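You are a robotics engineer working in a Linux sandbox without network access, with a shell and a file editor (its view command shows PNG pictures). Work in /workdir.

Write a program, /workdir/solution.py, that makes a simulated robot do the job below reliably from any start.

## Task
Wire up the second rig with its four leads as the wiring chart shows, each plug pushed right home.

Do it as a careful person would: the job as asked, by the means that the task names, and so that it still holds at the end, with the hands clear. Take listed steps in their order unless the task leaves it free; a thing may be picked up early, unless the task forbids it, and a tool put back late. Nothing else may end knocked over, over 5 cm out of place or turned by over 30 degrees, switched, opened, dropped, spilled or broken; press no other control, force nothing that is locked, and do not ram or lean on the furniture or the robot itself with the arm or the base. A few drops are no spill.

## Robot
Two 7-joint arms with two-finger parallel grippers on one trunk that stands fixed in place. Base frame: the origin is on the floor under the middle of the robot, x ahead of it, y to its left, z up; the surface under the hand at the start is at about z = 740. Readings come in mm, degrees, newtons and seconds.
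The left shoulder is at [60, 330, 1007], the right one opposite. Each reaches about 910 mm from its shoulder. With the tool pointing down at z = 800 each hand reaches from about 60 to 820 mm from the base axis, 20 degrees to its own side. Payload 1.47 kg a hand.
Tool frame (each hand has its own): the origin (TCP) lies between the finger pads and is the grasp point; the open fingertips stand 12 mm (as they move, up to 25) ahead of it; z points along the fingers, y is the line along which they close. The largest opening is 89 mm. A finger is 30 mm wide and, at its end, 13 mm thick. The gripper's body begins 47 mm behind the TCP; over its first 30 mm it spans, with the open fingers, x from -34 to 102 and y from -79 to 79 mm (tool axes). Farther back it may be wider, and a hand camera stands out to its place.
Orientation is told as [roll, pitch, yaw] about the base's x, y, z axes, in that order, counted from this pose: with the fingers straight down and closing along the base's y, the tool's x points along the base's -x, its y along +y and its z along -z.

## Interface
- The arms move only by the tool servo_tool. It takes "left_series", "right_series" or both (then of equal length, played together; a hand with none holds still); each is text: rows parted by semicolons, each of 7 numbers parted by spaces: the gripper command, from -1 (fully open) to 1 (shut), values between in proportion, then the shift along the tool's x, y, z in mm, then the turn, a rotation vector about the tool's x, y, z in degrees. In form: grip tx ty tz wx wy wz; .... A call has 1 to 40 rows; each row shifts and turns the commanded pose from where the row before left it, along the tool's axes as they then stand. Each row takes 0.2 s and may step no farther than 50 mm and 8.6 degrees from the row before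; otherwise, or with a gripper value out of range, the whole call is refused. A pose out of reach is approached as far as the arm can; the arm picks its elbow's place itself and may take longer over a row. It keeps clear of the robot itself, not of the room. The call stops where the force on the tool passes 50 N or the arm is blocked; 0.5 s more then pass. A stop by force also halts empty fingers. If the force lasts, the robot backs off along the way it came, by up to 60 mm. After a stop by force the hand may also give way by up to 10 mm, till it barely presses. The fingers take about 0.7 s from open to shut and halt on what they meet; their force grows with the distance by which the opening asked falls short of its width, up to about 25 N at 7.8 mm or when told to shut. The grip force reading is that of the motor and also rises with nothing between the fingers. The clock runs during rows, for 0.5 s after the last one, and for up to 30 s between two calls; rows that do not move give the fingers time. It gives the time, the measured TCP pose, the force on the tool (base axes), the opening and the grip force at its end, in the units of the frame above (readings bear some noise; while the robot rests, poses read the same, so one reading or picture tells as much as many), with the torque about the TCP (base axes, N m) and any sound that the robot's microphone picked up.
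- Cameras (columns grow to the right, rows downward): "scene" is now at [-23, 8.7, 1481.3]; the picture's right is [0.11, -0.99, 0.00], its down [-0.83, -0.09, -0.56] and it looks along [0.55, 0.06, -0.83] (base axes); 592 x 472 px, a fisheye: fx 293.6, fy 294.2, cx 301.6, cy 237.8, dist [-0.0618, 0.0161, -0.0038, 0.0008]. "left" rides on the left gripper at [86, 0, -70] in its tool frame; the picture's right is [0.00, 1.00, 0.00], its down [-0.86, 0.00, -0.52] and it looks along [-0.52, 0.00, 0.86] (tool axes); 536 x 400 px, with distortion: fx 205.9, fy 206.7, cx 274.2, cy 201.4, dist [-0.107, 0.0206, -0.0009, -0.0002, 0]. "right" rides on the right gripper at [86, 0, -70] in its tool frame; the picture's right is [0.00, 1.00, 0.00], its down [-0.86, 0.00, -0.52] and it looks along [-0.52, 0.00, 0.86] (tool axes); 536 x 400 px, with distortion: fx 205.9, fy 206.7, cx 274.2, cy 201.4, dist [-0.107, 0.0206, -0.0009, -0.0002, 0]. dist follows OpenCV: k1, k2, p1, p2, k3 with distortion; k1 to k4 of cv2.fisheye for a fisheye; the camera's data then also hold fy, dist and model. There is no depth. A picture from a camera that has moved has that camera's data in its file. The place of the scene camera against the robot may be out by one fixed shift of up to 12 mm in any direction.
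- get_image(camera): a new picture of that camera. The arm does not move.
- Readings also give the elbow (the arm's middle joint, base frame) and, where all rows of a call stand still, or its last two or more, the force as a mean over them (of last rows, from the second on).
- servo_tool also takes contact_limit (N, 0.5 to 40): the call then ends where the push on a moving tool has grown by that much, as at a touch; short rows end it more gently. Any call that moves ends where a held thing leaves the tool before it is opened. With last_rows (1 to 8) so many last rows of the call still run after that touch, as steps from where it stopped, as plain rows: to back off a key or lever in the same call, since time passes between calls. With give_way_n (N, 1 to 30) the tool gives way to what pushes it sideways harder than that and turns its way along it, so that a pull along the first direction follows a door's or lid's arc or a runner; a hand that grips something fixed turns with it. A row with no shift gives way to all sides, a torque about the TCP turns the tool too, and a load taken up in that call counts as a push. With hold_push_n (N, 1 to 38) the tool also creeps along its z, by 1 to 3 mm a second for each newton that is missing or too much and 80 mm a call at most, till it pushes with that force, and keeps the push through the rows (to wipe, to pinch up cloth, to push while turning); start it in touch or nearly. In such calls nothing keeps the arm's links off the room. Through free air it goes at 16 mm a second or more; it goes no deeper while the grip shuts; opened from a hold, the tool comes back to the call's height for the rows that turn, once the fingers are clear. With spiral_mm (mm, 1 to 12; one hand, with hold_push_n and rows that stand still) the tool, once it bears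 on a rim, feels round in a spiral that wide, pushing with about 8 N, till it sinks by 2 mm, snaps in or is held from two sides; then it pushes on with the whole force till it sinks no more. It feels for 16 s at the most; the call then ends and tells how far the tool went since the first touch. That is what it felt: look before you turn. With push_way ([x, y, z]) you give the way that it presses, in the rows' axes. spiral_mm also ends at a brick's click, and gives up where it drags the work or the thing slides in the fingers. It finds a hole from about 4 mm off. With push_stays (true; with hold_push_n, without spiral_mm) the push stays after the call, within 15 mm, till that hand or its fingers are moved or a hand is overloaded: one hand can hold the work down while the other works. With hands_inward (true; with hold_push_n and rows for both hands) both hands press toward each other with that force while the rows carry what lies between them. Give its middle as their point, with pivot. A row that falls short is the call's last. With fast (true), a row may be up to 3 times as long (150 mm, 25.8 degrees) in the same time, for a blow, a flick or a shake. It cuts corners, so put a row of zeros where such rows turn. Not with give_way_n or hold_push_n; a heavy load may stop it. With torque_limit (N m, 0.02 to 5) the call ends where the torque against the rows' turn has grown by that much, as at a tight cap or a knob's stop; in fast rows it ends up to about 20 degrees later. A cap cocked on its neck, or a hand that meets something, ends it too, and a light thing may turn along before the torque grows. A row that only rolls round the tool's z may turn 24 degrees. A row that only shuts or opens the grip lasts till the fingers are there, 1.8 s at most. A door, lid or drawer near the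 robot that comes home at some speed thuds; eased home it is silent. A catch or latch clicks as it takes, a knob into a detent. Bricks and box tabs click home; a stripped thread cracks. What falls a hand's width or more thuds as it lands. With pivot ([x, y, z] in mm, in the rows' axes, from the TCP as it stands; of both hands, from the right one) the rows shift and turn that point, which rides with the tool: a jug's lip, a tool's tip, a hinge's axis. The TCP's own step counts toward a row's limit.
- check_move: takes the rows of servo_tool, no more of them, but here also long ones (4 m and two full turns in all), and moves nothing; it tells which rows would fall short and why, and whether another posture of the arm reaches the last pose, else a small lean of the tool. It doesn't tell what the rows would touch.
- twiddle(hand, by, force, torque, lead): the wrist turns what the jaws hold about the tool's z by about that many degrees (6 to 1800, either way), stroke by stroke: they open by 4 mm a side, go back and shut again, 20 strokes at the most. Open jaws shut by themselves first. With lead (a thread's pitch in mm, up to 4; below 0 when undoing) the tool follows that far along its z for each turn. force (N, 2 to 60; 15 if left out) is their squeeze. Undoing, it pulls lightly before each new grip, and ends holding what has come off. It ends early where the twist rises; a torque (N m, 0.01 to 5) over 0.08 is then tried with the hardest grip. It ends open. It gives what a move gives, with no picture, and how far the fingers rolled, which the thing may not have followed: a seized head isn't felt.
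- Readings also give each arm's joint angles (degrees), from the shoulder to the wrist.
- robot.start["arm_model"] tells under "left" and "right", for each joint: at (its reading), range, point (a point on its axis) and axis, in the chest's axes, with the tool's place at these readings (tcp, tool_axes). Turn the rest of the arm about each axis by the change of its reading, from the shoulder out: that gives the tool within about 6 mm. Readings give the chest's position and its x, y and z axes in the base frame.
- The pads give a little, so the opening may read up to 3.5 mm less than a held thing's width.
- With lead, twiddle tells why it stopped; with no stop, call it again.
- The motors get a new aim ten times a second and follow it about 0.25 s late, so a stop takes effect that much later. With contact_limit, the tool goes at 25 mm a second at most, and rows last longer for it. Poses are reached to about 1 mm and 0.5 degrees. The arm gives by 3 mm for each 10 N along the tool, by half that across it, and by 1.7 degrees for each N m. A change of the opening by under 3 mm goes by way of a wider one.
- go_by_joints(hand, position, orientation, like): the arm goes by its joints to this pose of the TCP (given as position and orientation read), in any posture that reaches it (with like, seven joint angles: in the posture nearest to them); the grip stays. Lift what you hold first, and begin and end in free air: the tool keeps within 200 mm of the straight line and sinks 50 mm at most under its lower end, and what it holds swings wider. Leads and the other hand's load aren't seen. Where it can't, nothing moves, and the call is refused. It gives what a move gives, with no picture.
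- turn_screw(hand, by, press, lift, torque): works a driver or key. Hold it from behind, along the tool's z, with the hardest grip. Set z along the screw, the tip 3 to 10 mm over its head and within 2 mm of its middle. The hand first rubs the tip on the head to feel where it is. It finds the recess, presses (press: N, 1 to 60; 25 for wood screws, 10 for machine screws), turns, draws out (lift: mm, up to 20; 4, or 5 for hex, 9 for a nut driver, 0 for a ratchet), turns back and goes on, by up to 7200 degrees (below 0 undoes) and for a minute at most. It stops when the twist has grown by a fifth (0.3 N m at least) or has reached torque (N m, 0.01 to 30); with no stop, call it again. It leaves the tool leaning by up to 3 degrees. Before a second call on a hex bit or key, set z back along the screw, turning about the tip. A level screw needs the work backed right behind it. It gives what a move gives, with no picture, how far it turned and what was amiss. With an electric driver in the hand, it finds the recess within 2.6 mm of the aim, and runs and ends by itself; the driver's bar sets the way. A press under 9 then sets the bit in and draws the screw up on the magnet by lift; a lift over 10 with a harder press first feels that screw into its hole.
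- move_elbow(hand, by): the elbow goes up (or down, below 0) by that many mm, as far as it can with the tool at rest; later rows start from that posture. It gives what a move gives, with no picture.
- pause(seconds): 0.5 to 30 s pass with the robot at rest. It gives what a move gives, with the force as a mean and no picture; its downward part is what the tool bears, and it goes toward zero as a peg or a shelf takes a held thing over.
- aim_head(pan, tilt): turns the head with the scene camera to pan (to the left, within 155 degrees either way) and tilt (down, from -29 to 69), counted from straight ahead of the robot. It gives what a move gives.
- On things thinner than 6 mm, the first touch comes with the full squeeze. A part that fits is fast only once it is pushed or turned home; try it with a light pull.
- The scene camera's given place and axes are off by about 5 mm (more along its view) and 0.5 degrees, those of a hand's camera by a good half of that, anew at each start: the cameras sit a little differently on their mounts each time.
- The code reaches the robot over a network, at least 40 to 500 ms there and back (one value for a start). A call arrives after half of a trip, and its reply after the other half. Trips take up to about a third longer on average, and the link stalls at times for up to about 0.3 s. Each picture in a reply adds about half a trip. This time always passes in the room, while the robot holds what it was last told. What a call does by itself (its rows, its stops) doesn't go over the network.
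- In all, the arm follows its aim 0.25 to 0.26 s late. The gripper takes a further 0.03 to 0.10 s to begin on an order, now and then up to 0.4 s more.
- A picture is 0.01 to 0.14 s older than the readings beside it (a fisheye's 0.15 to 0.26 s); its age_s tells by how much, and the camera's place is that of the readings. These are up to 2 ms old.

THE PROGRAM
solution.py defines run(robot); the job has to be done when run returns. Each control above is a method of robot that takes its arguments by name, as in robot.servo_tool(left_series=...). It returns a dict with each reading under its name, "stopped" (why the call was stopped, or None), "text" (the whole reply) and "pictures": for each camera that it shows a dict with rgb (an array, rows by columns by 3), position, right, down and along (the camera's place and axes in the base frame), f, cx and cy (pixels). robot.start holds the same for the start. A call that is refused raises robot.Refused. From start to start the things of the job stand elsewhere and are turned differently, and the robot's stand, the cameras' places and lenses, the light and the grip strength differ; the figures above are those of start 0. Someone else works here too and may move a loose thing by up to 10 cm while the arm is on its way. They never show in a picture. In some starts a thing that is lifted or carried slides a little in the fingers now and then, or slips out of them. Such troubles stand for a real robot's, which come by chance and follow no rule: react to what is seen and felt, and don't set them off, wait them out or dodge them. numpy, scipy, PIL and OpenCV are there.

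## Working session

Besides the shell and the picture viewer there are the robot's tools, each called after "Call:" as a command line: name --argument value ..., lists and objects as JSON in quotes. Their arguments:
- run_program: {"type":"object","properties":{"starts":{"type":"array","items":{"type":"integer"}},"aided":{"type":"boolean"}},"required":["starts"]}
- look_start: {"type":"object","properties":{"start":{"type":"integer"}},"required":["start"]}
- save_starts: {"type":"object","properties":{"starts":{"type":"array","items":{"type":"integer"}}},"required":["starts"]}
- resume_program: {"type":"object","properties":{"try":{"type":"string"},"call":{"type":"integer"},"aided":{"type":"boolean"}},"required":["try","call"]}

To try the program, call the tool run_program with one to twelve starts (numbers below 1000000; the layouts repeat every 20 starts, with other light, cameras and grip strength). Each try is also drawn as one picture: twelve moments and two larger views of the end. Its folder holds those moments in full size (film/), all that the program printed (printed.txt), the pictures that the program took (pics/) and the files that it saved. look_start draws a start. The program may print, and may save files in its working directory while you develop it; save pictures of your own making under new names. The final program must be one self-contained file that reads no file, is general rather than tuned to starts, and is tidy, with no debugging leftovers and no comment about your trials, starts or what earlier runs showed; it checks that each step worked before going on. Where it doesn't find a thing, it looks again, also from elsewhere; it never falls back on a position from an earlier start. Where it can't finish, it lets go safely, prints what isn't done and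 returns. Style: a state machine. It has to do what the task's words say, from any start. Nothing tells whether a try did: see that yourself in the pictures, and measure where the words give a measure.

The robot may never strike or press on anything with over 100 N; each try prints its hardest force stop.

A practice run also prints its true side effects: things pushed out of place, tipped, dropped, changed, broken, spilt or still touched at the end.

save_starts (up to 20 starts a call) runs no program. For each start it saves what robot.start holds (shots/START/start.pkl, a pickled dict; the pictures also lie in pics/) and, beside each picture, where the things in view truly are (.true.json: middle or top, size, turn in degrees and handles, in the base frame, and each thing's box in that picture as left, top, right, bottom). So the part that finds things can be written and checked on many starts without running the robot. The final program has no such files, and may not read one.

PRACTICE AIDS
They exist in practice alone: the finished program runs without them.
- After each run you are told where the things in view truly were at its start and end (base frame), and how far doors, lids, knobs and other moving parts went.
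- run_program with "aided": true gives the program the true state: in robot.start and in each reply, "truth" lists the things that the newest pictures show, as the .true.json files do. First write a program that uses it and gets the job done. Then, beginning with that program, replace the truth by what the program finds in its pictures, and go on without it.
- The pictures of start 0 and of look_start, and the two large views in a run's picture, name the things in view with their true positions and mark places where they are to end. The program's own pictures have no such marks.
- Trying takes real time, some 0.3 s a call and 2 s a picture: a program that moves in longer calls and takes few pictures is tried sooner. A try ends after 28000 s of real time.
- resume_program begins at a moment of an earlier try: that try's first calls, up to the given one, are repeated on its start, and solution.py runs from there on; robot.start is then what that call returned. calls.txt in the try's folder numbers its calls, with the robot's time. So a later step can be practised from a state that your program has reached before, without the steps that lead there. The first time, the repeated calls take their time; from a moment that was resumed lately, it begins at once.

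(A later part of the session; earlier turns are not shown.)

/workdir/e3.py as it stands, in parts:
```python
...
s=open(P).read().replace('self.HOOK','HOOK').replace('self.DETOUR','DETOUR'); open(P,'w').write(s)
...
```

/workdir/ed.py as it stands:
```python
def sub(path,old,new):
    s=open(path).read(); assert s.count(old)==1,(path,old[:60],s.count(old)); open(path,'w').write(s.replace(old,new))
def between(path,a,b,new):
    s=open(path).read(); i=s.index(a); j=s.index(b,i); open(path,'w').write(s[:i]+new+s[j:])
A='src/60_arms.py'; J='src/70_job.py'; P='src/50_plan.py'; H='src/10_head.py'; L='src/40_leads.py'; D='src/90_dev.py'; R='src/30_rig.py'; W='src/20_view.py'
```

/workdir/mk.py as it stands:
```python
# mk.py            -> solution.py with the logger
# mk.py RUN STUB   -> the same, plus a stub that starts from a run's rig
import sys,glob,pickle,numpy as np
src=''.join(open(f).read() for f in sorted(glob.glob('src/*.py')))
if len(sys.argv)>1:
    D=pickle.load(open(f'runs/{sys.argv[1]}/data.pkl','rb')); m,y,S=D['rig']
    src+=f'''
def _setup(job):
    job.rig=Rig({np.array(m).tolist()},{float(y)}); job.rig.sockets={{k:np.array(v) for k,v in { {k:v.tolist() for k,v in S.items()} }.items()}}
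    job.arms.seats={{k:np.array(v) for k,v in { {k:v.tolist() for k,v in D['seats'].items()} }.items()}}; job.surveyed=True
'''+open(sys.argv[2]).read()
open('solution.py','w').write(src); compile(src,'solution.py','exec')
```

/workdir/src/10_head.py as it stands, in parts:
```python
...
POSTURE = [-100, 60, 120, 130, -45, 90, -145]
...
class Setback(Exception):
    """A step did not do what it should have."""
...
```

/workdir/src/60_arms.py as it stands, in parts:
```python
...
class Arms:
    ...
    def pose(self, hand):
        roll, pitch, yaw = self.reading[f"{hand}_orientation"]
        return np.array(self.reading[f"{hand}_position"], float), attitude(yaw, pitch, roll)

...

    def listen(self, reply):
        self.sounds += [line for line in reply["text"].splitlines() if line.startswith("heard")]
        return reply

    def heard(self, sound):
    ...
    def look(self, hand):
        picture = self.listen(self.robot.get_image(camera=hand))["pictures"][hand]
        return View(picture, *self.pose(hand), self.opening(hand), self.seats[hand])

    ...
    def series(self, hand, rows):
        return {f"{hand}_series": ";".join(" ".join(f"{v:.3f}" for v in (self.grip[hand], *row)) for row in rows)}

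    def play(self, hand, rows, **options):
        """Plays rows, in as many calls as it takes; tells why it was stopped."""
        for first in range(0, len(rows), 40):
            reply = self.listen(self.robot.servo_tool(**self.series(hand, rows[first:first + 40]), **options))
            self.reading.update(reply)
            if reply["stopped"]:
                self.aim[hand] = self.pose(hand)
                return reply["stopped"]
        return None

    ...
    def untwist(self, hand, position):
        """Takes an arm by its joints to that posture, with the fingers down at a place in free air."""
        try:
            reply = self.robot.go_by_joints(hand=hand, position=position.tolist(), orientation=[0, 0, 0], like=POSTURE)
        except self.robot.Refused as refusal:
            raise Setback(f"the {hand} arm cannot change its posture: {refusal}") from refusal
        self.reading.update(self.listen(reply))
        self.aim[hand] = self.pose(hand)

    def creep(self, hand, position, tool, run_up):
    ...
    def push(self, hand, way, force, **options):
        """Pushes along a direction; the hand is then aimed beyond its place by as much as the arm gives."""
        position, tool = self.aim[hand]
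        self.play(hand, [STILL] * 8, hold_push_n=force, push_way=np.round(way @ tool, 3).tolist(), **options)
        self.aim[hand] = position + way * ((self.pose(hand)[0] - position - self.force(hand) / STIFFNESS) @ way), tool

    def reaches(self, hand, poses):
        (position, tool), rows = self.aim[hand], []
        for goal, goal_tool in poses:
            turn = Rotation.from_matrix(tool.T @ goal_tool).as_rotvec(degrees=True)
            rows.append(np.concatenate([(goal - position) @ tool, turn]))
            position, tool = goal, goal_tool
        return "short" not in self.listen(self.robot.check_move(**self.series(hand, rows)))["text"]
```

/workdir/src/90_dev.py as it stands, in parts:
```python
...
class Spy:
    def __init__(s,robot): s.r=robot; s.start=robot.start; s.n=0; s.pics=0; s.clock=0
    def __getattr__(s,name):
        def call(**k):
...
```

```bash
cd /workdir && cp -r src src_022 && python3 - <<'E'
from ed import *
sub(A,'''    def listen(self, reply):
        self.sounds += [line for line in reply["text"].splitlines() if line.startswith("heard")]
        return reply
''','''    def call(self, control, **arguments):
        """Calls one of the robot's controls and notes what was heard meanwhile; a refusal is a setback."""
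        try:
            reply = control(**arguments)
        except self.robot.Refused as refusal:
            raise Setback(f"a call was refused: {refusal}") from refusal
        self.sounds += [line for line in reply["text"].splitlines() if line.startswith("heard")]
        return reply
''')
sub(A,'self.listen(self.robot.get_image(camera=hand))["pictures"][hand]','self.call(self.robot.get_image, camera=hand)["pictures"][hand]')
sub(A,'self.listen(self.robot.servo_tool(**self.series(hand, rows[first:first + 40]), **options))','self.call(self.robot.servo_tool, **self.series(hand, rows[first:first + 40]), **options)')
sub(A,'''        try:
            reply = self.robot.go_by_joints(hand=hand, position=position.tolist(), orientation=[0, 0, 0], like=POSTURE)
        except self.robot.Refused as refusal:
            raise Setback(f"the {hand} arm cannot change its posture: {refusal}") from refusal
        self.reading.update(self.listen(reply))
''','''        self.reading.update(self.call(self.robot.go_by_joints, hand=hand, position=position.tolist(),
                                      orientation=[0, 0, 0], like=POSTURE))
''')
sub(A,'self.listen(self.robot.check_move(**self.series(hand, rows)))["text"]','self.call(self.robot.check_move, **self.series(hand, rows))["text"]')
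sub(A,'''        self.aim[hand] = position + way * ((self.pose''','''        if "spiral_mm" in options:
            position, tool = self.pose(hand)
        self.aim[hand] = position + way * ((self.pose''')
sub(D,"s.r=robot; s.start=robot.start;","s.r=robot; s.Refused=robot.Refused; s.start=robot.start;")
E
grep -n "listen" src/*.py; grep -h -B1 -A6 "spiral_mm" runs/02[12]*/log.txt | cut -c1-330 | grep -v "^--" | sed 's/q\[[^]]*\]//; s/left_mean.*//' | head -90
```

```text
  gap 7.9 off [-7.9 -2.6 -1.8]
    #282 t555 l [551.5 155.4 789.3] [-0.5 0.8 -0.3] F[-0.1 -0.7 -0.6] w16.9  {'hold_push_n': 14, 'push_way': [-1.0, 0.004, -0.004], 'spiral_mm': 5} 
PRESS
    #283 t558 l [551.9 155.2 789.6] [-0.1 1.7 -0.4] F[-18.8 6.8 8.0] w16.9  {'hold_push_n': 18, 'push_way': [-1.0, 0.004, -0.004]} 
    #284 t560 l [551.8 155.2 789.6] [-0.1 1.7 -0.4] F[0.1 -0.3 0.7] w27.8   
    #285 t562 l [543.7 155.8 821.1] [-0.6 0.7 -0.4] F[-0.4 0.2 0.5] w27.8   left joints allow a turn about the tool's z of: [60.0, -330.0]
    #286 t568 l [547.0 156.9 958.9] [-0.6 0.7 -0.4] F[-0.1 -0.4 -0.2] w27.8  {'contact_limit': 2.5} left joints allow a turn about the tool's z of: [60.0, -330.0]
INSPECT
  gap 5.7 off [-5.7 0.4 0.2]
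    #178 t345 r [551.1 -13.7 790.0] [1.3 0.9 1.0] F[-1.0 -0.9 0.3] w16.5  {'hold_push_n': 14, 'push_way': [-1.0, 0.001, 0.0], 'spiral_mm': 5} 
PRESS
    #179 t347 r [551.6 -13.3 790.2] [0.7 1.6 1.1] F[-18.5 -8.7 7.5] w17.2  {'hold_push_n': 18, 'push_way': [-1.0, 0.001, 0.0]} 
    #180 t349 r [551.5 -13.3 790.2] [0.7 1.6 1.0] F[0.2 0.1 0.7] w27.9   
    #181 t350 r [543.3 -15.5 820.1] [1.0 0.8 1.0] F[0.7 0.5 0.0] w27.9   right joints allow a turn about the tool's z of: [360.0, -60.0]
    #182 t357 r [545.8 -17.9 958.9] [1.0 0.8 1.0] F[0.3 0.5 -0.3] w27.9  {'contact_limit': 2.5} right joints allow a turn about the tool's z of: [320.0, -60.0]
INSPECT
  gap 6.9 off [-6.9 -0.5 0.2]
    #355 t706 r [549.2 -289.1 789.8] [2.1 1.2 0.8] F[0.6 -1.0 -2.2] w16.6  {'hold_push_n': 14, 'push_way': [-1.0, -0.002, 0.003], 'spiral_mm': 5} 
PRESS
    #356 t709 r [550.1 -288.8 789.0] [1.9 2.1 0.8] F[-16.4 -2.5 6.3] w17.2  {'hold_push_n': 18, 'push_way': [-1.0, -0.002, 0.003]} 
    #357 t710 r [550.0 -288.8 789.0] [1.9 2.1 0.7] F[0.2 0.0 -0.7] w27.9   
    #358 t712 r [543.8 -292.7 820.2] [1.9 1.2 0.7] F[-0.9 -0.7 0.3] w27.9   right joints allow a turn about the tool's z of: [350.0, -40.0]
    #359 t719 r [545.8 -294.1 959.5] [1.9 1.2 0.7] F[0.4 -0.7 -0.3] w27.9  {'contact_limit': 2.5} right joints allow a turn about the tool's z of: [350.0, -40.0]
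INSPECT
  gap 7.1 off [-7.1 -1.7 -1.1]
    #257 t489 l [553.2 105.0 789.4] [0.1 0.4 0.2] F[-0.5 -0.1 0.1] w17.4  {'hold_push_n': 14, 'push_way': [-1.0, 0.002, -0.0], 'spiral_mm': 5} 
PRESS
    #258 t492 l [553.7 104.8 789.7] [0.4 1.3 0.0] F[-18.3 4.5 9.1] w16.8  {'hold_push_n': 18, 'push_way': [-1.0, 0.002, -0.0]} 
    #259 t494 l [553.6 104.8 789.7] [0.4 1.2 0.0] F[-0.5 -0.7 -0.3] w28.1   
    #260 t495 l [544.7 106.1 819.6] [0.2 0.6 0.0] F[0.6 0.1 0.2] w28.1   left joints allow a turn about the tool's z of: [60.0, -330.0]
    #261 t502 l [546.5 105.9 959.0] [0.2 0.6 0.0] F[-0.3 0.3 -0.2] w28.1  {'contact_limit': 2.5} left joints allow a turn about the tool's z of: [50.0, -320.0]
INSPECT
  gap 8.4 off [-8.4 1.2 -2.1]
    #58 t112 r [551.9 -288.0 788.8] [0.3 0.2 0.1] F[-0.2 0.4 -0.5] w16.8  {'hold_push_n': 14, 'push_way': [-1.0, -0.0, 0.001], 'spiral_mm': 5} 
PRESS
    #59 t114 r [552.3 -287.9 789.1] [0.1 1.1 0.2] F[-18.0 -2.4 8.7] w16.8  {'hold_push_n': 18, 'push_way': [-1.0, -0.0, 0.001]} 
    #60 t116 r [552.2 -287.9 789.1] [0.1 1.0 0.2] F[0.5 -0.8 0.8] w28.1   
    #61 t118 r [544.0 -290.8 819.1] [0.5 0.1 0.1] F[0.9 0.9 -0.1] w28.1   right joints allow a turn about the tool's z of: [350.0, -40.0]
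    #62 t124 r [544.5 -289.7 963.2] [0.5 0.2 0.1] F[-0.2 0.0 0.5] w28.1  {'contact_limit': 2.5} right joints allow a turn about the tool's z of: [340.0, -40.0]
INSPECT
  gap 6.0 off [-6.0 0.1 -0.1]
    #132 t271 r [550.5 -113.0 788.7] [0.5 0.8 0.6] F[-0.6 -0.5 0.0] w17.0  {'hold_push_n': 14, 'push_way': [-1.0, 0.001, -0.003], 'spiral_mm': 5} 
PRESS
    #133 t273 r [551.0 -112.8 788.9] [0.2 1.7 0.7] F[-17.1 -5.1 8.0] w17.4  {'hold_push_n': 18, 'push_way': [-1.0, 0.001, -0.003]} 
    #134 t276 r [550.9 -112.8 789.0] [0.2 1.7 0.7] F[0.5 0.4 0.0] w28.0   
    #135 t278 r [544.2 -113.6 819.1] [0.4 0.9 0.6] F[0.1 -0.2 0.4] w28.0   right joints allow a turn about the tool's z of: [330.0, -60.0]
    #136 t284 r [546.0 -114.6 961.2] [0.4 0.9 0.6] F[0.0 0.1 0.2] w28.0  {'contact_limit': 2.5} right joints allow a turn about the tool's z of: [330.0, -50.0]
INSPECT
  gap 6.5 off [-6.5 -0.6 0.3]
    #243 t526 l [600.2 -60.4 790.2] [-3.6 1.7 -1.6] F[-0.3 0.0 -0.6] w17.0  {'hold_push_n': 14, 'push_way': [-1.0, -0.002, -0.001], 'spiral_mm': 5} 
PRESS
    #244 t529 l [601.2 -61.3 790.1] [-3.1 2.7 -1.6] F[-18.2 7.1 5.9] w17.5  {'hold_push_n': 18, 'push_way': [-1.0, -0.002, -0.001]} 
    #245 t531 l [601.1 -61.3 790.0] [-3.1 2.6 -1.5] F[0.0 -0.2 -0.4] w27.9   
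    #246 t533 l [594.1 -56.7 820.6] [-3.8 1.8 -1.5] F[-0.5 -0.6 0.7] w27.9   left joints allow a turn about the tool's z of: [50.0, -330.0]
  SETBACK the left hand fell short of its pose
RECOVER
  gap 5.7 off [-5.7 0.7 0.2]
    #226 t479 r [599.9 -112.7 792.6] [1.1 1.3 -0.4] F[-5.5 -3.9 -3.0] w17.3  {'hold_push_n': 14, 'push_way': [-1.0, 0.004, -0.003], 'spiral_mm': 5} 
  gap 2.0 off [-2.0 0.2 2.4]
PRESS
    #227 t481 r [601.9 -112.6 792.7] [0.7 2.0 -0.2] F[-18.0 -8.5 1.1] w17.3  {'hold_push_n': 18, 'push_way': [-1.0, 0.004, -0.003]} 
    #228 t484 r [601.8 -112.7 792.7] [0.7 1.9 -0.1] F[-0.2 0.6 -0.1] w28.0   
    #229 t486 r [593.7 -110.7 829.3] [1.6 0.3 0.0] F[-0.1 1.4 0.0] w28.0   right joints allow a turn about the tool's z of: [330.0, -50.0]
    #230 t492 r [594.6 -112.4 963.9] [1.6 0.3 0.0] F[-0.4 0.4 -0.2] w28.0  {'contact_limit': 2.5} right joints allow a turn about the tool's z of: [330.0, -50.0]
  gap 5.5 off [-5.5 -0.4 -0.1]
    #79 t181 r [550.5 -288.8 787.8] [2.0 1.3 0.7] F[0.9 0.0 0.3] w16.7  {'hold_push_n': 14, 'push_way': [-1.0, -0.001, -0.003], 'spiral_mm': 5} 
PRESS
    #80 t184 r [550.9 -288.6 788.1] [1.8 2.1 0.7] F[-17.7 -3.6 9.9] w16.7  {'hold_push_n': 18, 'push_way': [-1.0, -0.001, -0.003]} 
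    #81 t186 r [550.9 -288.6 788.1] [1.8 2.2 0.6] F[0.3 0.0 -0.3] w27.7   
    #82 t188 r [541.0 -292.1 816.4] [2.2 1.1 0.6] F[-0.6 -0.4 -1.1] w27.7   right joints allow a turn about the tool's z of: [350.0, -40.0]
    #83 t195 r [541.9 -293.2 960.2] [2.2 1.1 0.6] F[0.0 -0.3 0.5] w27.7  {'contact_limit': 2.5} right joints allow a turn about the tool's z of: [350.0, -40.0]
INSPECT
  gap 5.8 off [-5.8 -0.3 0.0]
    #218 t407 r [600.1 -188.5 788.4] [1.5 2.4 0.7] F[0.3 -0.8 0.2] w17.3  {'hold_push_n': 14, 'push_way': [-1.0, 0.0, 0.001], 'spiral_mm': 5} 
PRESS
    #219 t410 r [600.6 -188.3 788.5] [1.1 3.2 0.8] F[-18.8 -4.5 9.5] w17.3  {'hold_push_n': 18, 'push_way': [-1.0, 0.0, 0.001]} 
    #220 t411 r [600.5 -188.3 788.5] [1.1 3.2 0.7] F[-0.3 1.0 0.9] w28.0   
    #221 t413 r [591.8 -190.1 818.8] [1.5 2.3 0.7] F[-0.8 -0.5 -0.5] w28.0   right joints allow a turn about the tool's z of: [360.0, -40.0]
    #222 t419 r [594.4 -190.9 960.6] [1.5 2.3 0.7] F[0.8 0.2 0.0] w28.0  {'contact_limit': 2.5} right joints allow a turn about the tool's z of: [340.0, -40.0]
INSPECT
  gap 7.1 off [-7.1 0.3 0.7]
    #352 t654 r [598.9 -13.6 788.4] [1.2 0.9 0.7] F[-0.4 -0.9 1.3] w17.2  {'hold_push_n': 14, 'push_way': [-1.0, 0.001, -0.003], 'spiral_mm': 5} 
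PRESS
    #353 t656 r [599.5 -13.1 788.1] [0.6 1.8 0.7] F[-18.2 -7.8 6.6] w17.2  {'hold_push_n': 18, 'push_way': [-1.0, 0.001, -0.003]} 
    #354 t658 r [599.5 -13.1 788.1] [0.6 1.8 0.7] F[0.6 -0.1 0.3] w27.7   
    #355 t660 r [591.9 -15.3 817.8] [1.0 0.9 0.7] F[-0.4 -0.2 0.7] w27.7   right joints allow a turn about the tool's z of: [350.0, -50.0]
    #356 t667 r [595.1 -17.4 959.7] [1.0 0.8 0.7] F[0.5 -0.5 -0.6] w27.7  {'contact_limit': 2.5} right joints allow a turn about the tool's z of: [330.0, -50.0]
INSPECT
```

```bash
cd /workdir && python3 mk.py
```

```text
(no output)
```

Call:
run_program --starts '[100,101,102,103,104,105,106,107,108,109,110,111]' --aided true

```text
start 100: the program ran to its end; ended at 687 s after 357 calls; force stops 0; side effects: none; picture: runs/023_start100/film.png
truly, at the start (base frame, mm): red lead middle [373.0, 129.0, 743.0]; red plug middle [485.0, 136.0, 746.0], turned -102.0 degrees; red plug middle [473.0, 77.0, 746.0], turned -102.0 degrees; blue lead middle [382.0, 228.0, 742.0]; blue plug middle [494.0, 239.0, 745.0], turned -100.0 degrees; blue plug middle [483.0, 180.0, 745.0], turned -100.0 degrees; yellow lead middle [428.0, -238.0, 743.0]; yellow plug middle [505.0, -155.0, 746.0], turned -58.0 degrees; yellow plug middle [537.0, -206.0, 746.0], turned -58.0 degrees; white lead middle [350.0, -3.0, 742.0]; white plug middle [461.0, 11.0, 745.0], turned -98.0 degrees; white plug middle [452.0, -48.0, 745.0], turned -98.0 degrees; wiring chart middle [761.0, 84.0, 864.0], turned -92.0 degrees; camera carton middle [445.0, 480.0, 748.0], turned -90.0 degrees; servo carton middle [365.0, 480.0, 750.0], turned -93.0 degrees; thick disc middle [402.0, -482.0, 746.0], turned -30.0 degrees
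truly, at the end (base frame, mm): red lead middle [452.0, 248.0, 752.0]; red plug middle [559.0, 290.0, 766.0], turned -90.0 degrees; red plug middle [559.0, 211.0, 766.0], turned -90.0 degrees; blue lead middle [452.0, 115.0, 753.0]; blue plug middle [558.0, 155.0, 766.0], turned -90.0 degrees; blue plug middle [558.0, 81.0, 766.0], turned -90.0 degrees; yellow lead middle [460.0, -101.0, 753.0]; yellow plug middle [561.0, -15.0, 766.0], turned -90.0 degrees; yellow plug middle [561.0, -147.0, 766.0], turned -90.0 degrees; white lead middle [460.0, -139.0, 754.0]; white plug middle [559.0, -63.0, 766.0], turned -90.0 degrees; white plug middle [559.0, -238.0, 766.0], turned -90.0 degrees; servo carton middle [365.0, 480.0, 750.0], turned -93.0 degrees; camera carton middle [445.0, 480.0, 748.0], turned -90.0 degrees; thick disc middle [402.0, -482.0, 746.0], turned -30.0 degrees; bearing carton middle [525.0, 480.0, 748.0], turned -86.0 degrees
truly, parts that move: brown mailer right inner wall turns from 90 (shut) to 0 (open) degrees: -0 at the start, -0 to -0 on the way, -0 at the end
All four leads are plugged in.

start 101: the program ran to its end; ended at 2334 s after 1082 calls; force stops 0; side effects: none; picture: runs/023_start101/film.png
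truly, at the start (base frame, mm): red lead middle [317.0, 158.0, 743.0]; red plug middle [427.0, 175.0, 746.0], turned -96.0 degrees; red plug middle [421.0, 116.0, 746.0], turned -96.0 degrees; blue lead middle [423.0, 269.0, 742.0]; blue plug middle [530.0, 302.0, 745.0], turned -88.0 degrees; blue plug middle [532.0, 242.0, 745.0], turned -88.0 degrees; yellow lead middle [364.0, -61.0, 743.0]; yellow plug middle [477.0, -78.0, 746.0], turned -114.0 degrees; yellow plug middle [453.0, -133.0, 746.0], turned -114.0 degrees; white lead middle [420.0, 84.0, 743.0]; white plug middle [523.0, 46.0, 745.0], turned -125.0 degrees; white plug middle [489.0, -3.0, 745.0], turned -125.0 degrees
truly, at the end (base frame, mm): red lead middle [475.0, 325.0, 753.0]; red plug middle [559.0, 261.0, 766.0], turned -90.0 degrees; blue lead middle [494.0, 230.0, 759.0]; blue plug middle [558.0, 205.0, 766.0], turned -90.0 degrees; blue plug middle [558.0, 131.0, 766.0], turned -90.0 degrees; yellow lead middle [479.0, -1.0, 751.0]; yellow plug middle [500.0, 64.0, 749.0], turned -108.0 degrees; yellow plug middle [561.0, -97.0, 766.0], turned -90.0 degrees; white lead middle [462.0, -85.0, 752.0]; white plug middle [558.0, -13.0, 766.0], turned -90.0 degrees; white plug middle [558.0, -188.0, 766.0], turned -90.0 degrees; servo carton middle [365.0, 530.0, 750.0], turned -93.0 degrees; camera carton middle [445.0, 530.0, 748.0], turned -90.0 degrees; thick disc middle [402.0, -432.0, 746.0], turned -30.0 degrees; bearing carton middle [525.0, 530.0, 748.0], turned -86.0 degrees; thick disc middle [492.0, -432.0, 746.0], turned -70.0 degrees
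truly, parts that move: brown mailer right inner wall turns from 90 (shut) to 0 (open) degrees: -0 at the start, -0 to -0 on the way, -0 at the end
Setback: the white plug slid in the fingers.
Not done: yellow lead in computer KEYS.

start 102: the program ran to its end; ended at 597 s after 326 calls; force stops 0; side effects: none; picture: runs/023_start102/film.png
truly, at the start (base frame, mm): red lead middle [460.0, 36.0, 743.0]; red plug middle [552.0, 101.0, 746.0], turned -71.0 degrees; red plug middle [572.0, 44.0, 746.0], turned -71.0 degrees; blue lead middle [388.0, 150.0, 742.0]; blue plug middle [483.0, 208.0, 745.0], turned -74.0 degrees; blue plug middle [500.0, 151.0, 745.0], turned -74.0 degrees; yellow lead middle [483.0, -225.0, 743.0]; yellow plug middle [563.0, -144.0, 746.0], turned -60.0 degrees; yellow plug middle [593.0, -196.0, 746.0], turned -60.0 degrees; white lead middle [438.0, -90.0, 742.0]; white plug middle [523.0, -17.0, 745.0], turned -65.0 degrees; white plug middle [549.0, -72.0, 745.0], turned -65.0 degrees; servo carton middle [465.0, 480.0, 750.0], turned -93.0 degrees; camera carton middle [545.0, 480.0, 748.0], turned -90.0 degrees; thick disc middle [502.0, -482.0, 746.0], turned -30.0 degrees
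truly, at the end (base frame, mm): red lead middle [552.0, 253.0, 753.0]; red plug middle [659.0, 290.0, 766.0], turned -90.0 degrees; red plug middle [659.0, 211.0, 766.0], turned -90.0 degrees; blue lead middle [552.0, 115.0, 753.0]; blue plug middle [658.0, 155.0, 766.0], turned -90.0 degrees; blue plug middle [658.0, 81.0, 766.0], turned -90.0 degrees; yellow lead middle [565.0, -112.0, 753.0]; yellow plug middle [661.0, -15.0, 766.0], turned -90.0 degrees; yellow plug middle [661.0, -147.0, 766.0], turned -90.0 degrees; white lead middle [560.0, -142.0, 754.0]; white plug middle [658.0, -63.0, 766.0], turned -90.0 degrees; white plug middle [659.0, -237.0, 766.0], turned -90.0 degrees; servo carton middle [465.0, 480.0, 750.0], turned -93.0 degrees; camera carton middle [545.0, 480.0, 748.0], turned -90.0 degrees; thick disc middle [502.0, -482.0, 746.0], turned -30.0 degrees; bearing carton middle [625.0, 480.0, 748.0], turned -86.0 degrees
truly, parts that move: brown mailer right inner wall turns from 90 (shut) to 0 (open) degrees: -0 at the start, -0 to -0 on the way, -0 at the end
All four leads are plugged in.

start 103: the program ran to its end; ended at 748 s after 359 calls; force stops 0; side effects: none; picture: runs/023_start103/film.png
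truly, at the start (base frame, mm): red lead middle [397.0, 66.0, 743.0]; red plug middle [502.0, 103.0, 746.0], turned -86.0 degrees; red plug middle [507.0, 44.0, 746.0], turned -86.0 degrees; blue lead middle [369.0, 200.0, 742.0]; blue plug middle [475.0, 235.0, 745.0], turned -88.0 degrees; blue plug middle [478.0, 175.0, 745.0], turned -88.0 degrees; yellow lead middle [407.0, -221.0, 743.0]; yellow plug middle [501.0, -157.0, 746.0], turned -71.0 degrees; yellow plug middle [521.0, -214.0, 746.0], turned -71.0 degrees; white lead middle [371.0, -128.0, 742.0]; white plug middle [446.0, -45.0, 745.0], turned -58.0 degrees; white plug middle [478.0, -96.0, 745.0], turned -58.0 degrees; thick disc middle [402.0, -532.0, 746.0], turned -30.0 degrees; thick disc middle [492.0, -532.0, 746.0], turned -70.0 degrees; wiring chart middle [748.0, 106.0, 864.0], turned -90.0 degrees; glued block middle [587.0, -560.0, 759.0], turned -86.0 degrees
truly, at the end (base frame, mm): red lead middle [453.0, 206.0, 752.0]; red plug middle [559.0, 240.0, 766.0], turned -90.0 degrees; red plug middle [559.0, 161.0, 765.0], turned -90.0 degrees; blue lead middle [452.0, 64.0, 753.0]; blue plug middle [558.0, 105.0, 766.0], turned -90.0 degrees; blue plug middle [558.0, 31.0, 766.0], turned -90.0 degrees; yellow lead middle [458.0, -148.0, 753.0]; yellow plug middle [561.0, -65.0, 766.0], turned -90.0 degrees; yellow plug middle [561.0, -197.0, 766.0], turned -90.0 degrees; white lead middle [461.0, -186.0, 754.0]; white plug middle [559.0, -113.0, 766.0], turned -90.0 degrees; white plug middle [559.0, -288.0, 766.0], turned -90.0 degrees; servo carton middle [365.0, 430.0, 750.0], turned -93.0 degrees; camera carton middle [445.0, 430.0, 748.0], turned -90.0 degrees; thick disc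 middle [402.0, -532.0, 746.0], turned -30.0 degrees; bearing carton middle [525.0, 430.0, 748.0], turned -86.0 degrees
truly, parts that move: brown mailer right inner wall turns from 90 (shut) to 0 (open) degrees: -0 at the start, -0 to -0 on the way, -0 at the end
Setback: the fingers missed the red plug.
All four leads are plugged in.

start 104: the program ran to its end; ended at 820 s after 395 calls; force stops 0; side effects: none; picture: runs/023_start104/film.png
truly, at the start (base frame, mm): red lead middle [398.0, 91.0, 743.0]; red plug middle [476.0, 171.0, 746.0], turned -60.0 degrees; red plug middle [506.0, 119.0, 746.0], turned -60.0 degrees; blue lead middle [407.0, 390.0, 742.0]; blue plug middle [517.0, 370.0, 745.0], turned -116.0 degrees; blue plug middle [490.0, 316.0, 745.0], turned -116.0 degrees; yellow lead middle [412.0, -205.0, 743.0]; yellow plug middle [486.0, -118.0, 746.0], turned -55.0 degrees; yellow plug middle [520.0, -167.0, 746.0], turned -55.0 degrees; white lead middle [348.0, -54.0, 742.0]; white plug middle [447.0, -4.0, 745.0], turned -79.0 degrees; white plug middle [459.0, -63.0, 745.0], turned -79.0 degrees
truly, at the end (base frame, mm): red lead middle [497.0, 237.0, 760.0]; red plug middle [559.0, 340.0, 766.0], turned -90.0 degrees; red plug middle [559.0, 261.0, 766.0], turned -90.0 degrees; blue lead middle [466.0, 154.0, 753.0]; blue plug middle [558.0, 205.0, 766.0], turned -90.0 degrees; blue plug middle [558.0, 131.0, 766.0], turned -90.0 degrees; yellow lead middle [455.0, -35.0, 752.0]; yellow plug middle [561.0, 35.0, 766.0], turned -90.0 degrees; yellow plug middle [561.0, -97.0, 766.0], turned -90.0 degrees; white lead middle [460.0, -99.0, 754.0]; white plug middle [558.0, -13.0, 766.0], turned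 -90.0 degrees; white plug middle [559.0, -188.0, 766.0], turned -90.0 degrees; servo carton middle [365.0, 530.0, 750.0], turned -93.0 degrees; camera carton middle [445.0, 530.0, 748.0], turned -90.0 degrees; thick disc middle [402.0, -432.0, 746.0], turned -30.0 degrees; bearing carton middle [525.0, 530.0, 748.0], turned -86.0 degrees
truly, parts that move: brown mailer right inner wall turns from 90 (shut) to 0 (open) degrees: -0 at the start, -0 to -0 on the way, -0 at the end; brown mailer right wall top turns from 90 (shut) to 0 (open) degrees: -0 at the start, -0 to -0 on the way, -0 at the end
Setback: a move was stopped: stopped in row 7 (right hand): the force on the tool changed by as much as was asked; the commanded pose now lies on the row's line, as far along as the tool got.
All four leads are plugged in.

start 105: the program ran to its end; ended at 656 s after 349 calls; force stops 0; side effects: none; picture: runs/023_start105/film.png
truly, at the start (base frame, mm): red lead middle [357.0, -47.0, 742.0]; red plug middle [469.0, -33.0, 746.0], turned -99.0 degrees; red plug middle [460.0, -92.0, 746.0], turned -99.0 degrees; blue lead middle [424.0, 142.0, 742.0]; blue plug middle [530.0, 179.0, 745.0], turned -86.0 degrees; blue plug middle [534.0, 119.0, 745.0], turned -86.0 degrees; yellow lead middle [457.0, -276.0, 743.0]; yellow plug middle [533.0, -192.0, 746.0], turned -57.0 degrees; yellow plug middle [566.0, -242.0, 746.0], turned -57.0 degrees; white lead middle [453.0, -58.0, 744.0]; white plug middle [564.0, -70.0, 745.0], turned -115.0 degrees; white plug middle [539.0, -124.0, 745.0], turned -115.0 degrees
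truly, at the end (base frame, mm): red lead middle [505.0, 218.0, 752.0]; red plug middle [609.0, 240.0, 766.0], turned -90.0 degrees; red plug middle [609.0, 161.0, 766.0], turned -90.0 degrees; blue lead middle [502.0, 71.0, 753.0]; blue plug middle [608.0, 105.0, 766.0], turned -90.0 degrees; blue plug middle [608.0, 31.0, 766.0], turned -90.0 degrees; yellow lead middle [508.0, -148.0, 752.0]; yellow plug middle [611.0, -65.0, 766.0], turned -90.0 degrees; yellow plug middle [611.0, -197.0, 766.0], turned -90.0 degrees; white lead middle [512.0, -185.0, 755.0]; white plug middle [608.0, -112.0, 766.0], turned -90.0 degrees; white plug middle [608.0, -288.0, 766.0], turned -91.0 degrees; servo carton middle [415.0, 430.0, 750.0], turned -93.0 degrees; camera carton middle [495.0, 430.0, 748.0], turned -90.0 degrees; thick disc middle [452.0, -532.0, 746.0], turned -30.0 degrees; bearing carton middle [575.0, 430.0, 748.0], turned -86.0 degrees
truly, parts that move: brown mailer right inner wall turns from 90 (shut) to 0 (open) degrees: -0 at the start, -0 to -0 on the way, -0 at the end; brown mailer right wall top turns from 90 (shut) to 0 (open) degrees: -0 at the start, -0 to -0 on the way, -0 at the end
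All four leads are plugged in.

start 106: the program ran to its end; ended at 774 s after 407 calls; force stops 0; side effects: none; picture: runs/023_start106/film.png
truly, at the start (base frame, mm): red lead middle [395.0, 51.0, 743.0]; red plug middle [489.0, 112.0, 746.0], turned -73.0 degrees; red plug middle [507.0, 55.0, 746.0], turned -73.0 degrees; blue lead middle [396.0, 187.0, 742.0]; blue plug middle [482.0, 259.0, 745.0], turned -65.0 degrees; blue plug middle [507.0, 205.0, 745.0], turned -65.0 degrees; yellow lead middle [303.0, -149.0, 742.0]; yellow plug middle [406.0, -100.0, 746.0], turned -80.0 degrees; yellow plug middle [417.0, -159.0, 746.0], turned -80.0 degrees; white lead middle [375.0, -43.0, 742.0]; white plug middle [486.0, -30.0, 745.0], turned -99.0 degrees; white plug middle [477.0, -89.0, 745.0], turned -99.0 degrees; thick disc middle [402.0, -532.0, 746.0], turned -30.0 degrees; thick disc middle [492.0, -532.0, 746.0], turned -70.0 degrees; servo carton middle [365.0, 430.0, 750.0], turned -93.0 degrees
truly, at the end (base frame, mm): red lead middle [460.0, 171.0, 752.0]; red plug middle [559.0, 240.0, 766.0], turned -90.0 degrees; red plug middle [559.0, 161.0, 766.0], turned -90.0 degrees; blue lead middle [455.0, 85.0, 762.0]; blue plug middle [558.0, 31.0, 766.0], turned -90.0 degrees; blue plug middle [558.0, 105.0, 766.0], turned 90.0 degrees; yellow lead middle [455.0, -135.0, 752.0]; yellow plug middle [561.0, -65.0, 766.0], turned -90.0 degrees; yellow plug middle [561.0, -197.0, 766.0], turned -90.0 degrees; white lead middle [459.0, -199.0, 753.0]; white plug middle [559.0, -113.0, 766.0], turned -90.0 degrees; white plug middle [559.0, -288.0, 766.0], turned -90.0 degrees; servo carton middle [365.0, 430.0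, 750.0], turned -93.0 degrees; camera carton middle [445.0, 430.0, 748.0], turned -90.0 degrees; thick disc middle [402.0, -532.0, 746.0], turned -30.0 degrees; bearing carton middle [525.0, 430.0, 748.0], turned -86.0 degrees
truly, parts that move: brown mailer right inner wall turns from 90 (shut) to 0 (open) degrees: -0 at the start, -0 to -0 on the way, -0 at the end; brown mailer right outer wall turns from 90 (shut) to 0 (open) degrees: -0 at the start, -0 to -0 on the way, -0 at the end
Setback: the blue plug slid in the fingers.
Setback: a move was stopped: stopped in row 7 (left hand): the force on the tool changed by as much as was asked; the commanded pose now lies on the row's line, as far along as the tool got.
All four leads are plugged in.

start 107: the program ran to its end; ended at 790 s after 353 calls; force stops 0; side effects: none; picture: runs/023_start107/film.png
truly, at the start (base frame, mm): red lead middle [340.0, 6.0, 743.0]; red plug middle [445.0, 46.0, 746.0], turned -84.0 degrees; red plug middle [451.0, -14.0, 746.0], turned -84.0 degrees; blue lead middle [312.0, 119.0, 742.0]; blue plug middle [397.0, 191.0, 745.0], turned -65.0 degrees; blue plug middle [422.0, 137.0, 745.0], turned -65.0 degrees; yellow lead middle [373.0, -205.0, 743.0]; yellow plug middle [486.0, -198.0, 746.0], turned -101.0 degrees; yellow plug middle [475.0, -257.0, 746.0], turned -101.0 degrees; white lead middle [408.0, -94.0, 742.0]; white plug middle [517.0, -69.0, 745.0], turned -92.0 degrees; white plug middle [515.0, -129.0, 745.0], turned -92.0 degrees; wiring chart middle [746.0, 125.0, 864.0], turned -90.0 degrees; camera carton middle [445.0, 430.0, 748.0], turned -90.0 degrees; bearing carton middle [525.0, 430.0, 748.0], turned -86.0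 degrees; servo carton middle [365.0, 430.0, 750.0], turned -93.0 degrees
truly, at the end (base frame, mm): red lead middle [480.0, 243.0, 760.0]; red plug middle [559.0, 240.0, 766.0], turned 90.0 degrees; red plug middle [559.0, 161.0, 766.0], turned -90.0 degrees; blue lead middle [452.0, 70.0, 753.0]; blue plug middle [558.0, 105.0, 766.0], turned -90.0 degrees; blue plug middle [558.0, 31.0, 766.0], turned -90.0 degrees; yellow lead middle [457.0, -144.0, 753.0]; yellow plug middle [561.0, -65.0, 766.0], turned -90.0 degrees; yellow plug middle [561.0, -197.0, 766.0], turned -90.0 degrees; white lead middle [463.0, -181.0, 753.0]; white plug middle [559.0, -113.0, 766.0], turned -90.0 degrees; white plug middle [559.0, -288.0, 766.0], turned -90.0 degrees; servo carton middle [365.0, 430.0, 750.0], turned -93.0 degrees; camera carton middle [445.0, 430.0, 748.0], turned -90.0 degrees; thick disc middle [402.0, -532.0, 746.0], turned -30.0 degrees; bearing carton middle [525.0, 430.0, 748.0], turned -86.0 degrees
truly, parts that move: brown mailer right inner wall turns from 90 (shut) to 0 (open) degrees: -0 at the start, -0 to -0 on the way, -0 at the end
All four leads are plugged in.

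start 108: the program ran to its end; ended at 754 s after 396 calls; force stops 0; side effects: none; picture: runs/023_start108/film.png
truly, at the start (base frame, mm): red lead middle [443.0, 108.0, 743.0]; red plug middle [552.0, 81.0, 746.0], turned -119.0 degrees; red plug middle [522.0, 29.0, 746.0], turned -119.0 degrees; blue lead middle [358.0, 166.0, 743.0]; blue plug middle [468.0, 160.0, 745.0], turned -108.0 degrees; blue plug middle [452.0, 102.0, 745.0], turned -111.0 degrees; yellow lead middle [444.0, -281.0, 743.0]; yellow plug middle [556.0, -261.0, 746.0], turned -95.0 degrees; yellow plug middle [551.0, -321.0, 746.0], turned -95.0 degrees; white lead middle [382.0, -108.0, 742.0]; white plug middle [487.0, -71.0, 745.0], turned -86.0 degrees; white plug middle [492.0, -131.0, 745.0], turned -86.0 degrees; servo carton middle [415.0, 430.0, 750.0], turned -93.0 degrees; camera carton middle [495.0, 430.0, 748.0], turned -90.0 degrees; bearing carton middle [575.0, 430.0, 748.0], turned -86.0 degrees; wiring chart middle [807.0, 117.0, 864.0], turned -90.0 degrees
truly, at the end (base frame, mm): red lead middle [516.0, 160.0, 755.0]; red plug middle [609.0, 240.0, 766.0], turned -90.0 degrees; red plug middle [609.0, 161.0, 766.0], turned -90.0 degrees; blue lead middle [518.0, 100.0, 754.0]; blue plug middle [608.0, 31.0, 766.0], turned -90.0 degrees; blue plug middle [608.0, 105.0, 766.0], turned -90.0 degrees; yellow lead middle [515.0, -163.0, 754.0]; yellow plug middle [611.0, -65.0, 766.0], turned -90.0 degrees; yellow plug middle [611.0, -197.0, 766.0], turned -90.0 degrees; white lead middle [510.0, -192.0, 754.0]; white plug middle [608.0, -113.0, 766.0], turned -90.0 degrees; white plug middle [609.0, -288.0, 766.0], turned -90.0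 degrees; servo carton middle [415.0, 430.0, 750.0], turned -93.0 degrees; camera carton middle [495.0, 430.0, 748.0], turned -90.0 degrees; thick disc middle [452.0, -532.0, 746.0], turned -30.0 degrees; bearing carton middle [575.0, 430.0, 748.0], turned -86.0 degrees
truly, parts that move: brown mailer right inner wall turns from 90 (shut) to 0 (open) degrees: -0 at the start, -0 to -0 on the way, -0 at the end
All four leads are plugged in.

start 109: the program ran to its end; ended at 693 s after 327 calls; force stops 0; side effects: none; picture: runs/023_start109/film.png
truly, at the start (base frame, mm): red lead middle [343.0, 66.0, 743.0]; red plug middle [439.0, 124.0, 746.0], turned -74.0 degrees; red plug middle [455.0, 66.0, 746.0], turned -74.0 degrees; blue lead middle [286.0, 207.0, 742.0]; blue plug middle [384.0, 260.0, 745.0], turned -77.0 degrees; blue plug middle [398.0, 202.0, 745.0], turned -77.0 degrees; yellow lead middle [353.0, -128.0, 743.0]; yellow plug middle [466.0, -113.0, 746.0], turned -93.0 degrees; yellow plug middle [458.0, -172.0, 746.0], turned -100.0 degrees; white lead middle [367.0, -70.0, 743.0]; white plug middle [458.0, -6.0, 745.0], turned -71.0 degrees; white plug middle [480.0, -62.0, 745.0], turned -74.0 degrees; wiring chart middle [747.0, 203.0, 864.0], turned -91.0 degrees; servo carton middle [365.0, 530.0, 750.0], turned -93.0 degrees; camera carton middle [445.0, 530.0, 748.0], turned -90.0 degrees; bearing carton middle [525.0, 530.0, 748.0], turned -86.0 degrees
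truly, at the end (base frame, mm): red lead middle [452.0, 304.0, 752.0]; red plug middle [559.0, 340.0, 766.0], turned -90.0 degrees; red plug middle [559.0, 261.0, 766.0], turned -90.0 degrees; blue lead middle [452.0, 165.0, 753.0]; blue plug middle [558.0, 205.0, 766.0], turned -90.0 degrees; blue plug middle [558.0, 131.0, 766.0], turned -90.0 degrees; yellow lead middle [455.0, -29.0, 753.0]; yellow plug middle [561.0, 35.0, 766.0], turned -90.0 degrees; yellow plug middle [561.0, -97.0, 766.0], turned -90.0 degrees; white lead middle [459.0, -101.0, 753.0]; white plug middle [558.0, -13.0, 766.0], turned -90.0 degrees; white plug middle [559.0, -188.0, 766.0], turned -90.0 degrees; servo carton middle [365.0, 530.0, 750.0], turned -93.0 degrees; camera carton middle [445.0, 530.0, 748.0], turned -90.0 degrees; thick disc middle [402.0, -432.0, 746.0], turned -30.0 degrees; bearing carton middle [525.0, 530.0, 748.0], turned -86.0 degrees
truly, parts that move: brown mailer right inner wall turns from 90 (shut) to 0 (open) degrees: -0 at the start, -0 to -0 on the way, -0 at the end; brown mailer right outer wall turns from 90 (shut) to 0 (open) degrees: -0 at the start, -0 to -0 on the way, -0 at the end
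All four leads are plugged in.

start 110: the program ran to its end; ended at 978 s after 462 calls; force stops 0; side effects: none; picture: runs/023_start110/film.png
truly, at the start (base frame, mm): red lead middle [379.0, 86.0, 743.0]; red plug middle [497.0, 83.0, 746.0], turned -128.0 degrees; red plug middle [460.0, 36.0, 746.0], turned -128.0 degrees; blue lead middle [263.0, 141.0, 741.0]; blue plug middle [369.0, 177.0, 745.0], turned -87.0 degrees; blue plug middle [372.0, 118.0, 745.0], turned -87.0 degrees; yellow lead middle [378.0, -254.0, 743.0]; yellow plug middle [491.0, -240.0, 746.0], turned -98.0 degrees; yellow plug middle [483.0, -299.0, 746.0], turned -98.0 degrees; white lead middle [349.0, -68.0, 742.0]; white plug middle [461.0, -73.0, 745.0], turned -109.0 degrees; white plug middle [442.0, -130.0, 745.0], turned -109.0 degrees; wiring chart middle [753.0, 115.0, 864.0], turned -89.0 degrees; camera carton middle [445.0, 430.0, 748.0], turned -90.0 degrees; servo carton middle [365.0, 430.0, 750.0], turned -93.0 degrees; bearing carton middle [525.0, 430.0, 748.0], turned -86.0 degrees
truly, at the end (base frame, mm): red lead middle [455.0, 184.0, 752.0]; red plug middle [559.0, 240.0, 766.0], turned -90.0 degrees; red plug middle [559.0, 161.0, 766.0], turned -90.0 degrees; blue lead middle [452.0, 60.0, 753.0]; blue plug middle [558.0, 105.0, 766.0], turned -90.0 degrees; blue plug middle [558.0, 31.0, 766.0], turned -90.0 degrees; yellow lead middle [459.0, -148.0, 753.0]; yellow plug middle [561.0, -65.0, 766.0], turned -90.0 degrees; yellow plug middle [561.0, -197.0, 766.0], turned -90.0 degrees; white lead middle [461.0, -187.0, 753.0]; white plug middle [559.0, -113.0, 766.0], turned -90.0 degrees; white plug middle [559.0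, -287.0, 766.0], turned -91.0 degrees; servo carton middle [365.0, 430.0, 750.0], turned -93.0 degrees; camera carton middle [445.0, 430.0, 748.0], turned -90.0 degrees; thick disc middle [402.0, -532.0, 746.0], turned -30.0 degrees; bearing carton middle [525.0, 430.0, 748.0], turned -86.0 degrees
truly, parts that move: brown mailer right inner wall turns from 90 (shut) to 0 (open) degrees: -0 at the start, -0 to -0 on the way, -0 at the end
Setback: the white plug slid in the fingers.
Setback: the yellow plug is not where it was seen.
Setback: the yellow plug is not where it was seen.
All four leads are plugged in.

start 111: the program ran to its end; ended at 966 s after 491 calls; force stops 0; side effects: none; picture: runs/023_start111/film.png
truly, at the start (base frame, mm): red lead middle [344.0, 113.0, 743.0]; red plug middle [450.0, 86.0, 746.0], turned -117.0 degrees; red plug middle [426.0, 34.0, 746.0], turned -120.0 degrees; blue lead middle [396.0, 160.0, 743.0]; blue plug middle [502.0, 196.0, 745.0], turned -87.0 degrees; blue plug middle [506.0, 136.0, 745.0], turned -89.0 degrees; yellow lead middle [353.0, -212.0, 743.0]; yellow plug middle [462.0, -241.0, 746.0], turned -120.0 degrees; yellow plug middle [433.0, -293.0, 746.0], turned -118.0 degrees; white lead middle [343.0, -157.0, 743.0]; white plug middle [435.0, -95.0, 745.0], turned -70.0 degrees; white plug middle [455.0, -151.0, 745.0], turned -72.0 degrees; wiring chart middle [763.0, 57.0, 864.0], turned -87.0 degrees; camera carton middle [445.0, 430.0, 748.0], turned -90.0 degrees; servo carton middle [365.0, 430.0, 750.0], turned -93.0 degrees; bearing carton middle [525.0, 430.0, 748.0], turned -86.0 degrees
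truly, at the end (base frame, mm): red lead middle [471.0, 217.0, 760.0]; red plug middle [559.0, 240.0, 766.0], turned -90.0 degrees; red plug middle [559.0, 161.0, 766.0], turned -90.0 degrees; blue lead middle [491.0, 130.0, 759.0]; blue plug middle [558.0, 105.0, 766.0], turned -90.0 degrees; blue plug middle [558.0, 31.0, 765.0], turned -91.0 degrees; yellow lead middle [465.0, -131.0, 754.0]; yellow plug middle [561.0, -65.0, 766.0], turned 90.0 degrees; yellow plug middle [561.0, -197.0, 766.0], turned 89.0 degrees; white lead middle [479.0, -175.0, 754.0]; white plug middle [559.0, -113.0, 766.0], turned -90.0 degrees; white plug middle [558.0, -287.0, 766.0], turned -90.0 degrees; servo carton middle [365.0, 430.0, 750.0], turned -93.0 degrees; camera carton middle [445.0, 430.0, 748.0], turned -90.0 degrees; thick disc middle [402.0, -532.0, 746.0], turned -30.0 degrees; thick disc middle [492.0, -532.0, 746.0], turned -70.0 degrees
truly, parts that move: brown mailer right inner wall turns from 90 (shut) to 0 (open) degrees: -0 at the start, -0 to -0 on the way, -0 at the end
Setback: the blue plug slid in the fingers.
Setback: the yellow plug slid in the fingers.
Setback: a move was stopped: stopped in row 7 (left hand): the force on the tool changed by as much as was asked; the commanded pose now lies on the row's line, as far along as the tool got.
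All four leads are plugged in.
```

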